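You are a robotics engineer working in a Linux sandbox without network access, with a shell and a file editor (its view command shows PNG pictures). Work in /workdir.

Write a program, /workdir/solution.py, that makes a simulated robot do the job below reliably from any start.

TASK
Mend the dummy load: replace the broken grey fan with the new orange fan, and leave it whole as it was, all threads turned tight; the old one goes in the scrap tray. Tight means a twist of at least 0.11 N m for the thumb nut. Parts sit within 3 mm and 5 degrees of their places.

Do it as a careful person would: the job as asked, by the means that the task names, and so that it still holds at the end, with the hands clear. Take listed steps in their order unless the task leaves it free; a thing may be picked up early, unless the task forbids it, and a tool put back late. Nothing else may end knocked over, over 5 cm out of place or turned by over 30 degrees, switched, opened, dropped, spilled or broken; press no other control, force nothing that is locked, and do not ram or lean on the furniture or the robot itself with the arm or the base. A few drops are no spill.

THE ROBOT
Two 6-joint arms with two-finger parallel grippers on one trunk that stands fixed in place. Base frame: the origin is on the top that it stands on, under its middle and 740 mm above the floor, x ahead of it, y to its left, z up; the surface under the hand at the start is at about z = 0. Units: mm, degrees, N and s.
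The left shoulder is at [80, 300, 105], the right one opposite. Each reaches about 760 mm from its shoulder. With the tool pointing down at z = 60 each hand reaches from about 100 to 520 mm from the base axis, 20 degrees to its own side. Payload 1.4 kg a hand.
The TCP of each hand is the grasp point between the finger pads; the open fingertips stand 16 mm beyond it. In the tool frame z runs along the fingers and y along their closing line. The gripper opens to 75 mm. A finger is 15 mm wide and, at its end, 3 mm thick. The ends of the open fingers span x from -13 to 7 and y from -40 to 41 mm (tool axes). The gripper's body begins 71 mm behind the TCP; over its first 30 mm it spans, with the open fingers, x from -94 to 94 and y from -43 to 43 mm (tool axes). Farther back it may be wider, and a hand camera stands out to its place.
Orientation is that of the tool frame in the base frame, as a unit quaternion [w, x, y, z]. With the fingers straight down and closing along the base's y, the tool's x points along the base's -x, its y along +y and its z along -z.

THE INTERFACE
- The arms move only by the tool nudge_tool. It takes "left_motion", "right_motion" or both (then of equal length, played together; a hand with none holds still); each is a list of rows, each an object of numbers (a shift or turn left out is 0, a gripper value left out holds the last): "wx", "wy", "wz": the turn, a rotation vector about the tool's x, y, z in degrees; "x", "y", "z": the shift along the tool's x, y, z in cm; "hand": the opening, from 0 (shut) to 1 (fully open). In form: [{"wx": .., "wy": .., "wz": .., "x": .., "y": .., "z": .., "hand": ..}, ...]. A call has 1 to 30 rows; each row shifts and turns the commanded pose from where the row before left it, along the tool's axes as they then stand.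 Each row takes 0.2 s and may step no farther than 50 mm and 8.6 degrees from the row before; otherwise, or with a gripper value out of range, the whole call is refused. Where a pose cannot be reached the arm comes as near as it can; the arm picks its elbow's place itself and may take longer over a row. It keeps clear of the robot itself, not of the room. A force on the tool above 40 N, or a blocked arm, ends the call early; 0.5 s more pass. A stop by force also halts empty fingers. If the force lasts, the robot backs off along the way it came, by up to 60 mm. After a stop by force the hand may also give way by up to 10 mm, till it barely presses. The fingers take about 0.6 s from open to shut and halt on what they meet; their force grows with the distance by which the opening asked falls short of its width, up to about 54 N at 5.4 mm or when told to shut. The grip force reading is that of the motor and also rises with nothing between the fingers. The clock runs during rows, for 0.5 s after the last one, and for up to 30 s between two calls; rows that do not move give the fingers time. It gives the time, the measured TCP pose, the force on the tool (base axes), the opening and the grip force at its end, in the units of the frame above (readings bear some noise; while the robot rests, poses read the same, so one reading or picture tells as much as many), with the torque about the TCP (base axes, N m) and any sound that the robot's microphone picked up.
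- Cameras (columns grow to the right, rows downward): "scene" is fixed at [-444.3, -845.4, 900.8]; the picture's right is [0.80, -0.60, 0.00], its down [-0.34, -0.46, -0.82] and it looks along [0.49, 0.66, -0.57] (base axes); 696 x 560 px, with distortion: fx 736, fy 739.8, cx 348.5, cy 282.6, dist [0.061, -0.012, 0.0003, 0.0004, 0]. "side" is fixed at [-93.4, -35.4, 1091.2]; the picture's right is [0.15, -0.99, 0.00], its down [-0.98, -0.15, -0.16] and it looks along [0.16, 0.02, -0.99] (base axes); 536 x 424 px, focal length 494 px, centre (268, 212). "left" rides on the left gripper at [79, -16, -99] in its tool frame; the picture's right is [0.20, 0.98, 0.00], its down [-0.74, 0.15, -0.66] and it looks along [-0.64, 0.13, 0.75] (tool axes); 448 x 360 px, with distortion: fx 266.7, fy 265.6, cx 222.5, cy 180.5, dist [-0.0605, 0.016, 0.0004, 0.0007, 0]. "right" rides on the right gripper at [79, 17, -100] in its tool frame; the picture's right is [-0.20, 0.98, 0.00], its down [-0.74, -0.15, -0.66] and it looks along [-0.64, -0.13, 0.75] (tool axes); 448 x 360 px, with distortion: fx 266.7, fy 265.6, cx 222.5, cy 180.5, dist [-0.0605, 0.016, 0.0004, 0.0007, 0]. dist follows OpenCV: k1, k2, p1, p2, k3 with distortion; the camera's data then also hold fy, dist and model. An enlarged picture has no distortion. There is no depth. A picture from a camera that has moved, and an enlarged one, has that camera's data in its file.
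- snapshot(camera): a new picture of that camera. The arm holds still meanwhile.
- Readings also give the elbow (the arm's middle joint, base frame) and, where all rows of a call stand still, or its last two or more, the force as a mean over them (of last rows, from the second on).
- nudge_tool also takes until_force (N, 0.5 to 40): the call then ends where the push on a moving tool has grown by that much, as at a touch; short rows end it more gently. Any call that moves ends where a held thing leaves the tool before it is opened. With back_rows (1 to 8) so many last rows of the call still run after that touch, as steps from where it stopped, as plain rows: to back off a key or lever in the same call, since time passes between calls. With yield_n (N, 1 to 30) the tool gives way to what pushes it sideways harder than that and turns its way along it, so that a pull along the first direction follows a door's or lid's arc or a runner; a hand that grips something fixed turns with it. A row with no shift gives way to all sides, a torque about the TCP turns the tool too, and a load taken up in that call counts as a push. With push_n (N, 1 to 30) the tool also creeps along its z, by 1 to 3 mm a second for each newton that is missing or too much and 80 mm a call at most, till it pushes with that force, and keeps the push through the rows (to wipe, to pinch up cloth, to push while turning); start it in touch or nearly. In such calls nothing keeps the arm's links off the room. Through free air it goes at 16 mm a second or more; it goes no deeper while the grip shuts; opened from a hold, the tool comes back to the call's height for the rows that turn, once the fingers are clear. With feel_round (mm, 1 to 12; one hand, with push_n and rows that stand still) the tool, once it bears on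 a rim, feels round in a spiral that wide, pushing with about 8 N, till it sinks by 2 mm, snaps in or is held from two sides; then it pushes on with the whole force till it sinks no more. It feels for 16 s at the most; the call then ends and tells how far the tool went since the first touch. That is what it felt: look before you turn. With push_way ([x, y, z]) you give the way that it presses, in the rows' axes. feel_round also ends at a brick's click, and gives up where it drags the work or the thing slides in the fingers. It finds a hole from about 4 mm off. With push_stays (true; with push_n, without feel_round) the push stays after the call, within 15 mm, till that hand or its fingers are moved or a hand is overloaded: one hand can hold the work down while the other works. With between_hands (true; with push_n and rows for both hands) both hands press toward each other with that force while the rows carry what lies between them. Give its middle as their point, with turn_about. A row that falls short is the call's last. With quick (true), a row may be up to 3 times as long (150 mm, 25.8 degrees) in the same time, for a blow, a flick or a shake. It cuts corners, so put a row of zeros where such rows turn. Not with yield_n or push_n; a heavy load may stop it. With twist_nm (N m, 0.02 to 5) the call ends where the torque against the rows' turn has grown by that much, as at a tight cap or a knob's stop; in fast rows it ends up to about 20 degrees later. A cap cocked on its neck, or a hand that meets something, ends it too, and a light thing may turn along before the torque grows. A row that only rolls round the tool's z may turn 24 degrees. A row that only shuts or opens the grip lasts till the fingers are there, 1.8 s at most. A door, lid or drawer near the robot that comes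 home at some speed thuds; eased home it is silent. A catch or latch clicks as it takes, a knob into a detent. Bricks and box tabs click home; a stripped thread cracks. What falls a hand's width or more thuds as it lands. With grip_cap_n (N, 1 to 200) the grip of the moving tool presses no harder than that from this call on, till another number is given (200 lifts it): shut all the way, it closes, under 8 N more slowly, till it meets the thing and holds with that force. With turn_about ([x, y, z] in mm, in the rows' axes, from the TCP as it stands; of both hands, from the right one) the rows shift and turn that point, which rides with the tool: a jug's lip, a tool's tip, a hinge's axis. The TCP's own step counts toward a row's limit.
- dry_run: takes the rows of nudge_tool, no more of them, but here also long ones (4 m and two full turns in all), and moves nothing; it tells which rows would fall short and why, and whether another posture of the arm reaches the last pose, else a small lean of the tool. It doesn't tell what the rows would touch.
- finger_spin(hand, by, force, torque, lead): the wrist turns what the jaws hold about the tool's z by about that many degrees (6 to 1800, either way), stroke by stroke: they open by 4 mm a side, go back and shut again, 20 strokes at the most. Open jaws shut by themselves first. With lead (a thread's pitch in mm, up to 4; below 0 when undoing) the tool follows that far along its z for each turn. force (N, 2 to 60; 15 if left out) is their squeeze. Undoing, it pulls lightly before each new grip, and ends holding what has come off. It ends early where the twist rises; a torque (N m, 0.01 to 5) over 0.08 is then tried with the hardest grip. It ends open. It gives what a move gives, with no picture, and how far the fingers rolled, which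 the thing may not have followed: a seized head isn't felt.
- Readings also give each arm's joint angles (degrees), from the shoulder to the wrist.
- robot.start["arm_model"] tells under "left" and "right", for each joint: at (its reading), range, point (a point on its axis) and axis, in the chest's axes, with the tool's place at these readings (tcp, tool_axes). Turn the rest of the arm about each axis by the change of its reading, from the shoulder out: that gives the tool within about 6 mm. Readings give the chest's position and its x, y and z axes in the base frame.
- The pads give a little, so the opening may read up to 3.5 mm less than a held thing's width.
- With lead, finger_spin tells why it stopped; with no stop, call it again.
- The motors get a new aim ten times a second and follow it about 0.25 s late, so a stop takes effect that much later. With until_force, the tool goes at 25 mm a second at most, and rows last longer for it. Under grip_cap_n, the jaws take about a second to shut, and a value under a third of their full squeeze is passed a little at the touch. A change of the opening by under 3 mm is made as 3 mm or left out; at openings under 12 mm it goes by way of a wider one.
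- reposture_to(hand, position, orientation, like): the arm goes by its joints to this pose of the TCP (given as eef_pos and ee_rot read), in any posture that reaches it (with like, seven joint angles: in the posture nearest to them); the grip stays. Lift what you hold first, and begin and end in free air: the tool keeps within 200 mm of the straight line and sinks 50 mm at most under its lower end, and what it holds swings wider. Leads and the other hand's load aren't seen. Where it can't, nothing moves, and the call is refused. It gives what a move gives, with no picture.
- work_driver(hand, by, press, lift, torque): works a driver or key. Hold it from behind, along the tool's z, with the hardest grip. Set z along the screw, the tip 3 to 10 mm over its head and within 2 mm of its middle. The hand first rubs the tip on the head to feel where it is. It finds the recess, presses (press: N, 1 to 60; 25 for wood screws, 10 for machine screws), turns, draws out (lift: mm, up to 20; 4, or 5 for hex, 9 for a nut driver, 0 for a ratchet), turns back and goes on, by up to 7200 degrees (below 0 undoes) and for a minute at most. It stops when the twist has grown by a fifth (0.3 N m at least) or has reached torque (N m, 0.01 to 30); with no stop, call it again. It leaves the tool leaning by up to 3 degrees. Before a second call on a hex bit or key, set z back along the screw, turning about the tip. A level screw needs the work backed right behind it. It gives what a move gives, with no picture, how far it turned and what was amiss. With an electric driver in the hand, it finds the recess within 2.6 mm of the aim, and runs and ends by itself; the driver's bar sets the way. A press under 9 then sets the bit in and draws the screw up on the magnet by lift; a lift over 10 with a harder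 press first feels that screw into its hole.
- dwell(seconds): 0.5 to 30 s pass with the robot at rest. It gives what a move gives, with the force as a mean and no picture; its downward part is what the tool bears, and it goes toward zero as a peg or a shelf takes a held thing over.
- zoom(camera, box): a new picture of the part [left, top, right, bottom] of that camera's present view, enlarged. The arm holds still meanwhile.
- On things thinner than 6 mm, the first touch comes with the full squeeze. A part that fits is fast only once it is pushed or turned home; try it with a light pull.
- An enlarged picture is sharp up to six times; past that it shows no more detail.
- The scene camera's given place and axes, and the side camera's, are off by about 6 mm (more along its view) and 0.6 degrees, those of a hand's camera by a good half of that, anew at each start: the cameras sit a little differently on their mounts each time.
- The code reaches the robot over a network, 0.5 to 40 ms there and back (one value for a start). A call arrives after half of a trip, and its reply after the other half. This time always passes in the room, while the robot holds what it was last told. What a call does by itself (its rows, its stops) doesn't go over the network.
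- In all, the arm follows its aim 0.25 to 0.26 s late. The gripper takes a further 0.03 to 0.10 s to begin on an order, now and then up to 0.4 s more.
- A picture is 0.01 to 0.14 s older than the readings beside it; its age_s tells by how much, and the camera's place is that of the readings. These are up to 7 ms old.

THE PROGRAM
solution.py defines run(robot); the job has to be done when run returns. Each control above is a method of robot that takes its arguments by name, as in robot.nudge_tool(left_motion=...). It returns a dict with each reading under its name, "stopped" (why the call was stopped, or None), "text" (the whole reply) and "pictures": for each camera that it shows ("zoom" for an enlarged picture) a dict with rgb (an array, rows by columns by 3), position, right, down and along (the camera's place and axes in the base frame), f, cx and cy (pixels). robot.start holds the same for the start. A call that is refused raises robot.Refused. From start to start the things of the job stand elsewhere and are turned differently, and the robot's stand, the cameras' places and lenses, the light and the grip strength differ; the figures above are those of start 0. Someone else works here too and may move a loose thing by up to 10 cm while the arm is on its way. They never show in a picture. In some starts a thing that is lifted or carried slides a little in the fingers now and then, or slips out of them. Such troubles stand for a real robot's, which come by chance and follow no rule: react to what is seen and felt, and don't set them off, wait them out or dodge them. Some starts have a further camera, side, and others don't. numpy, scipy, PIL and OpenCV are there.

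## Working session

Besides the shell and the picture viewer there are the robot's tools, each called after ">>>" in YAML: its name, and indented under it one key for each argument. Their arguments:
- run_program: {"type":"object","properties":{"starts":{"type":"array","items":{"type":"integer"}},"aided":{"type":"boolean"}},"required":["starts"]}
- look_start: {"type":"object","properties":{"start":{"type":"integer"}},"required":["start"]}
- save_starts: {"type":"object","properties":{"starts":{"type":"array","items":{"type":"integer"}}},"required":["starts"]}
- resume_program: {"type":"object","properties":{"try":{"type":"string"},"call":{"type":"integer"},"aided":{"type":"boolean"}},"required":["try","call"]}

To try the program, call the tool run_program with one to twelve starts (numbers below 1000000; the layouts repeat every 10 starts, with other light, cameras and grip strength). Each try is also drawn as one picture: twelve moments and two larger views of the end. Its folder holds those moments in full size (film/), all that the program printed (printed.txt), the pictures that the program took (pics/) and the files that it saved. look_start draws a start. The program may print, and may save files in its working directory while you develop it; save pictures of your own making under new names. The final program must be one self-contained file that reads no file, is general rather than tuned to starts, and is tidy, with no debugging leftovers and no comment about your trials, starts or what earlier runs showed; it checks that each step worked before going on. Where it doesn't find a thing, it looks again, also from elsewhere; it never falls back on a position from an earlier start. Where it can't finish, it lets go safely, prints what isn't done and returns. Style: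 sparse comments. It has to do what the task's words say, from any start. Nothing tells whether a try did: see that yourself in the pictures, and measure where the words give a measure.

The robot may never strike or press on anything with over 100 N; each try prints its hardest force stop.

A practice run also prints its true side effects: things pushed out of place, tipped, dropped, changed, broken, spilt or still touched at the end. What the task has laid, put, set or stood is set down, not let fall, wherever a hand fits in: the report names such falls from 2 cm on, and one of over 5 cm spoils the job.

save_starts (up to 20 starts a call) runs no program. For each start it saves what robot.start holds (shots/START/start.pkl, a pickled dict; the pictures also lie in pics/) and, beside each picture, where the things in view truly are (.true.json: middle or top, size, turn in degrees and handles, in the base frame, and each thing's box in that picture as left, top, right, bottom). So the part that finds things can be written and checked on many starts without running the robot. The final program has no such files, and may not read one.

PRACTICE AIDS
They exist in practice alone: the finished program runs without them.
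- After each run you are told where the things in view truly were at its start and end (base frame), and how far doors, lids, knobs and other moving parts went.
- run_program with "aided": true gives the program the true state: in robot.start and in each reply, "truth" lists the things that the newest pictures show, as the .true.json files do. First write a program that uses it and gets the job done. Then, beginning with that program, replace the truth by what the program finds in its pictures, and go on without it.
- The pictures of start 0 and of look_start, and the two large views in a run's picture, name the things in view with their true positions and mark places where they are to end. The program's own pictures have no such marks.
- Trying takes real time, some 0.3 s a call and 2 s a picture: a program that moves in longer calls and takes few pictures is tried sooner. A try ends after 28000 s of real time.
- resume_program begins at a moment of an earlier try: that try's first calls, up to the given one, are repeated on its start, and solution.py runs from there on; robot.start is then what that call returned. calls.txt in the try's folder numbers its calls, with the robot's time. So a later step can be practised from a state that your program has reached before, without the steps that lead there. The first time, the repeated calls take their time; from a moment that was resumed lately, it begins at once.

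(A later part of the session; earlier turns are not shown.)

>>> run_program:
  starts: [11,18]
  aided: true

```text
start 11: the program ran to its end; ended at 13 s after 13 calls; force stops 0; side effects: none; picture: runs/014_start11/film.png
truly, at the start (base frame, mm): dummy load middle [171.0, 69.0, 41.0], turned -62.0 degrees; new orange fan middle [101.0, -149.0, 13.0], turned -140.0 degrees; white fan guard middle [171.0, 69.0, 81.0], turned -62.0 degrees; thumb nut middle [137.0, 79.0, 88.0], turned -62.0 degrees; thumb nut middle [205.0, 58.0, 88.0], turned -62.0 degrees; broken grey fan middle [168.0, 67.0, 61.0], turned -62.0 degrees; scrap tray top [236.0, 324.0, 4.0], turned -78.0 degrees; scrap tray middle [236.0, 324.0, 14.0], turned -78.0 degrees; fan leaflet middle [449.0, 195.0, 133.0], turned -94.0 degrees
truly, at the end (base frame, mm): dummy load middle [171.0, 69.0, 41.0], turned -62.0 degrees; new orange fan middle [101.0, -149.0, 13.0], turned -140.0 degrees; white fan guard middle [171.0, 69.0, 81.0], turned -62.0 degrees; thumb nut middle [137.0, 79.0, 88.0], turned -62.0 degrees; thumb nut middle [205.0, 58.0, 88.0], turned -62.0 degrees; broken grey fan middle [168.0, 67.0, 61.0], turned -62.0 degrees; scrap tray top [236.0, 324.0, 4.0], turned -78.0 degrees; fan leaflet middle [449.0, 195.0, 133.0], turned -94.0 degrees; scrap tray middle [236.0, 324.0, 14.0], turned -78.0 degrees
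   weak fit fits/0012_004_look_on_load share=0.16 n=61
Traceback (most recent call last):
  File "solution.py", line 1540, in run
    try: f(thing)
         ~^^^^^^^
  File "solution.py", line 1401, in unscrew
    e = self.look_on_load(arm, nut); say('nut', stroke, e, gap(arm.tool, self.over(nut, low)))
  File "solution.py", line 1113, in look_on_load
    raise Lost(thing)
<run_path>.Lost: the thumb nut is not where it was
#13 dum[171,69,41]y-62t0 ora[101,-149,13]y-140t0 fan[171,69,81]y-62t0 thu[137,79,88]y-62t0 thu[205,58,88]y-62t0 gre[168,67,61]y-62t0 scr[236,324,14]y-78t0

start 18: the program ran to its end; ended at 280 s after 199 calls; force stops 0; side effects: broken fan is still touched; picture: runs/014_start18/film.png
truly, at the start (base frame, mm): dummy load middle [184.0, -133.0, 41.0], turned -45.0 degrees; new orange fan middle [261.0, 52.0, 13.0], turned 66.0 degrees; white fan guard middle [184.0, -133.0, 81.0], turned -45.0 degrees; thumb nut middle [149.0, -133.0, 88.0], turned -45.0 degrees; thumb nut middle [219.0, -133.0, 88.0], turned -45.0 degrees; broken grey fan middle [182.0, -136.0, 61.0], turned -45.0 degrees; scrap tray top [172.0, 184.0, 4.0], turned -89.0 degrees; scrap tray middle [172.0, 184.0, 14.0], turned -89.0 degrees; fan leaflet middle [452.0, -41.0, 133.0], turned -98.0 degrees
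truly, at the end (base frame, mm): dummy load middle [184.0, -133.0, 41.0], turned -45.0 degrees; new orange fan middle [261.0, 52.0, 13.0], turned 66.0 degrees; white fan guard middle [329.0, -360.0, 8.0], turned -89.0 degrees; thumb nut middle [268.0, -223.0, 12.0], turned 89.0 degrees; thumb nut middle [245.0, -282.0, 12.0], turned 49.0 degrees; broken grey fan middle [173.0, 187.0, 57.0], turned -118.0 degrees; scrap tray top [172.0, 184.0, 4.0], turned -89.0 degrees; scrap tray middle [172.0, 184.0, 14.0], turned -89.0 degrees; fan leaflet middle [452.0, -41.0, 133.0], turned -98.0 degrees
oint 1 call 75 t=109
#83 nut 0 [-0.25 -0.28  0.3   0.02 -0.05 -0.01] [ 1.81  0.68 -1.65 -0.6   0.05 -1.89]
#97 nut 3 [-0.31 -0.06  1.64  0.29  0.06 -0.03] [ 2.18  1.13 -1.83 -0.29  0.   -1.46]
#111 nut 6 [-0.28  0.03  3.21  0.23  0.08  0.02] [ 1.91  1.66 -2.72 -0.2   0.11 -1.66]
#117 nut 7 [-0.35 -0.16  3.65  0.3   0.08 -0.05] [ 0.58  2.05 -1.55 -0.05  0.22 -1.34]
#123 nut 8 [-0.28  0.05  4.11  0.34  0.05 -0.07] [ 1.17  1.81 -2.29 -0.12  0.29 -1.24]
#126 done 2 unscrew thumb nut wall 429 cpu 5 dum[184,-133,41]y-45t0 ora[261,52,13]y66t0 fan[184,-133,81]y-45t0 thu[149,-133,92]y12t0 thu[245,-282,12]y49t0 gre[182,-136,61]y-45t0 scr[172,184,14]y-89t0
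== checkpoint 2 call 126 t=193
   weak fit fits/0136_036_in_hand share=0.56 n=46
#137 pull 7 7.039414998641135 7.453081435487121 [-1.2, -0.2, -2.7] dum[184,-133,41]y-45t0 ora[261,52,13]y66t0 fan[184,-133,81]y-45t0 thu[149,-134,99]y12t0 thu[245,-282,12]y49t0 gre[182,-136,61]y-45t0 scr[172,184,14]y-89t0
   weak fit fits/0139_038_in_hand share=0.56 n=46
#147 done 3 park thumb nut wall 473 cpu 6 dum[184,-133,41]y-45t0 ora[261,52,13]y66t0 fan[184,-133,81]y-45t0 thu[268,-223,12]y89t0 thu[245,-282,12]y49t0 gre[182,-136,61]y-45t0 scr[172,184,14]y-89t0
== checkpoint 3 call 147 t=220
#160 pull 7 7.926018392063412 7.831564405720371 [0.3, -1.0, -1.1] dum[184,-133,41]y-45t0 ora[261,52,13]y66t0 fan[185,-133,88]y-45t0 thu[268,-223,12]y89t0 thu[245,-282,12]y49t0 gre[181,-135,61]y-45t0 scr[172,184,14]y-89t0
#171 done 4 park guard wall 524 cpu 7 dum[184,-133,41]y-45t0 ora[261,52,13]y66t0 fan[329,-360,8]y-89t0 thu[268,-223,12]y89t0 thu[245,-282,12]y49t0 gre[181,-135,61]y-45t0 scr[172,184,14]y-89t0
== checkpoint 4 call 171 t=246
#192 pull 7 8.407427439394468 8.028074119138708 [-0.2, 1.4, -2.2] dum[184,-133,41]y-45t0 ora[261,52,13]y66t0 fan[329,-360,8]y-89t0 thu[268,-223,12]y89t0 thu[245,-282,12]y49t0 gre[182,-136,69]y-46t0 scr[172,184,14]y-89t0
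   weak fit fits/0198_058_measure share=0.41 n=138
Traceback (most recent call last):
  File "solution.py", line 1307, in scrap
    self.set_down(arm, goals(), tray)
    ~~~~~~~~~~~~~^^^^^^^^^^^^^^^^^^^^
  File "solution.py", line 1271, in set_down
    goal = self.look(arm, tray) @ inv(before) @ goal
           ~~~~~~~~~^^^^^^^^^^^
  File "solution.py", line 1086, in look
    raise Lost(host)
<run_path>.Lost: the tray is not where it was
#199 dum[184,-133,41]y-45t0 ora[261,52,13]y66t0 fan[329,-360,8]y-89t0 thu[268,-223,12]y89t0 thu[245,-282,12]y49t0 gre[173,187,57]y-118t1 scr[172,184,14]y-89t0
```

```bash
cd /workdir; ls runs/014_start11/fits/*.jpg; cd runs/014_start18; ls fits/*.jpg | tail -14 | tr '\n' ' '; head -14 printed.txt | cut -c1-150; sed -n '/#184 /,$p' moves.txt | cut -c1-190; cd ../..; python3 -c "
import cv2,numpy as np,glob
fs=sorted(glob.glob('runs/014_start11/fits/*.jpg'))[-2:]+sorted(glob.glob('runs/014_start18/fits/*.jpg'))[-7:]
ims=[cv2.resize(cv2.imread(f),(672,537),interpolation=cv2.INTER_AREA) for f in fs]
cv2.imwrite('v/a.jpg',np.vstack([np.hstack(ims[i:i+3]) for i in (0,3,6)]))"
```

```text
runs/014_start11/fits/0006_001_measure.jpg
runs/014_start11/fits/0008_002_measure.jpg
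runs/014_start11/fits/0011_003_measure.jpg
runs/014_start11/fits/0012_004_look_on_load.jpg
fits/0159_045_in_hand.jpg fits/0160_046_measure.jpg fits/0162_047_in_hand.jpg fits/0165_048_in_hand.jpg fits/0171_049_measure.jpg fits/0179_050_measure.jpg fits/0181_051_measure.jpg fits/0185_052_measure.jpg fits/0188_053_measure.jpg fits/0191_054_in_hand.jpg fits/0192_055_measure.jpg fits/0194_056_in_hand.jpg fits/0197_057_in_hand.jpg fits/0198_058_measure.jpg #12 nut 0 [-0.55 -0.53  0.41  0.05 -0.09  0.05] [-2.54  2.65 -1.74 -0.51  0.26 -1.93]
#26 nut 3 [-0.26 -0.02  1.55 -0.1   0.11 -0.05] [ 1.74  1.4  -1.01 -0.03  0.21 -1.17]
#40 nut 6 [-0.23 -0.01  3.2  -0.07  0.09 -0.04] [ 0.92  3.31 -0.48  0.39  0.4  -2.08]
#46 nut 7 [-0.4  -0.18  3.46 -0.01  0.11 -0.02] [ 2.49  1.92 -0.41 -0.12  0.12 -1.35]
#52 nut 8 [-0.41 -0.19  3.94 -0.03  0.12  0.02] [ 3.    1.6  -1.17 -0.04  0.16 -1.88]
#55 done 0 unscrew thumb nut wall 188 cpu 3 dum[184,-133,41]y-45t0 ora[261,52,13]y66t0 fan[184,-133,81]y-45t0 thu[149,-133,88]y-45t0 thu[219,-133,92]y
== checkpoint 0 call 55 t=87
#65 pull 7 6.882399343072848 7.003560721505238 [-0.1, 0.4, -2.2] dum[184,-133,41]y-45t0 ora[261,52,13]y66t0 fan[184,-133,81]y-45t0 thu[149,-133,88]y-4
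#75 done 1 park thumb nut wall 220 cpu 4 dum[184,-133,41]y-45t0 ora[261,52,13]y66t0 fan[184,-133,81]y-45t0 thu[149,-133,88]y-45t0 thu[245,-282,12]y49t
== checkpoint 1 call 75 t=109
#83 nut 0 [-0.25 -0.28  0.3   0.02 -0.05 -0.01] [ 1.81  0.68 -1.65 -0.6   0.05 -1.89]
#97 nut 3 [-0.31 -0.06  1.64  0.29  0.06 -0.03] [ 2.18  1.13 -1.83 -0.29  0.   -1.46]
#111 nut 6 [-0.28  0.03  3.21  0.23  0.08  0.02] [ 1.91  1.66 -2.72 -0.2   0.11 -1.66]
#117 nut 7 [-0.35 -0.16  3.65  0.3   0.08 -0.05] [ 0.58  2.05 -1.55 -0.05  0.22 -1.34]
#184 t=264.9 nudge_tool left rows=4 {} p=[185.3, -126.2, 70.3] q=[68.3, 36.6, 0.0, 68.7, 76.1, 89.6, 114.9] F=[0.5, -1.6, 5.6] M=[-0.06, -0.13, 0.05] w=74.9 g=0.0 {}
    fit fits/0185_052_measure share=0.77 n=412 d=[ 0.36 -0.33  0.31 -0.03  0.04  0.01] sd=[0.05 0.06 0.08 0.07 0.06 0.05] cpu=0.0
#186 t=265.9 nudge_tool left rows=2 {} p=[185.9, -130.7, 71.6] q=[68.2, 36.6, 0.0, 68.4, 75.2, 89.1, 114.5] F=[-1.1, 2.5, -1.5] M=[0.01, -0.02, -0.01] w=74.9 g=0.1 {}
#187 t=266.8 nudge_tool left rows=2 {} p=[186.5, -131.5, 73.6] q=[68.2, 36.5, 0.0, 68.2, 75.3, 89.0, 114.3] F=[-1.2, 0.1, -1.0] M=[0.0, -0.03, 0.0] w=74.9 g=0.1 {}
    fit fits/0188_053_measure share=0.77 n=410 d=[ 0.56 -0.06  1.02 -0.05  0.07  0.15] sd=[0.05 0.06 0.08 0.07 0.07 0.05] cpu=0.0
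#189 t=268.1 nudge_tool left rows=1 {'grip_cap_n': 40} p=[186.5, -131.5, 73.8] q=[68.2, 36.5, 0.0, 68.1, 75.3, 89.0, 114.3] F=[0.0, 0.3, 1.1] M=[-0.01, -0.03, 0.01] w=59.5 g=36.2 {}
#190 t=269.3 nudge_tool left rows=3 {} p=[186.5, -131.1, 82.1] q=[68.2, 36.5, 0.0, 66.3, 77.2, 89.0, 114.2] F=[-0.2, 1.4, -2.2] M=[-0.04, -0.03, -0.02] w=59.5 g=36.4 {}
    fit fits/0191_054_in_hand share=0.70 n=181 d=[-0.11 -0.06  0.05  0.14  0.21 -0.38] sd=[0.08 0.11 0.15 0.23 0.22 0.18] cpu=0.0
    fit fits/0192_055_measure share=0.93 n=206 d=[ 0.55 -0.02  0.8  -0.02  0.13  0.06] sd=[0.18 0.19 0.12 0.18 0.16 0.06] cpu=0.0
  pull 7 8.407427439394468 8.028074119138708 [-0.2, 1.4, -2.2] dum[184,-133,41]y-45t0 ora[261,52,13]y66t0 fan[329,-360,8]y-89t0 thu[268,-223,12]y89t0 thu[245,-282,12]y49t0 gre[182,-136,69]y-
#193 t=271.4 nudge_tool left rows=8 {} p=[186.2, -130.0, 119.4] q=[68.2, 36.9, 0.0, 57.0, 85.9, 89.0, 114.6] F=[-1.5, 4.8, -2.9] M=[-0.08, -0.05, -0.02] w=59.5 g=36.3 {}
    fit fits/0194_056_in_hand share=0.72 n=181 d=[ 0.01  0.05 -0.03  0.08  0.01  0.01] sd=[0.07 0.12 0.15 0.28 0.24 0.19] cpu=0.0
#195 t=278.2 nudge_tool left rows=30 {} p=[172.2, 191.5, 81.8] q=[39.7, -13.6, 0.0, 126.7, 68.8, 89.6, 13.8] F=[-0.1, 0.4, -0.1] M=[0.03, 0.06, 0.05] w=59.5 g=36.7 {}
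#196 t=279.5 nudge_tool left rows=4 {} p=[174.9, 190.1, 68.3] q=[39.6, -12.6, 0.0, 129.1, 65.2, 89.6, 13.6] F=[-0.9, -0.3, -0.9] M=[0.01, -0.01, 0.05] w=59.5 g=36.2 {}
    fit fits/0197_057_in_hand share=0.87 n=184 d=[-0.06  0.05 -3.1  -0.64 -0.76  0.  ] sd=[0.09 0.06 0.13 0.23 0.18 0.14] cpu=0.0
    fit fits/0198_058_measure share=0.41 n=138 d=[-5.79  1.44 -2.73  0.04  0.19 -0.36] sd=[0.13 0.13 0.27 0.34 0.3  0.16] cpu=0.6
  dum[184,-133,41]y-45t0 ora[261,52,13]y66t0 fan[329,-360,8]y-89t0 thu[268,-223,12]y89t0 thu[245,-282,12]y49t0 gre[173,187,57]y-118t1 scr[172,184,14]y-89t0
```

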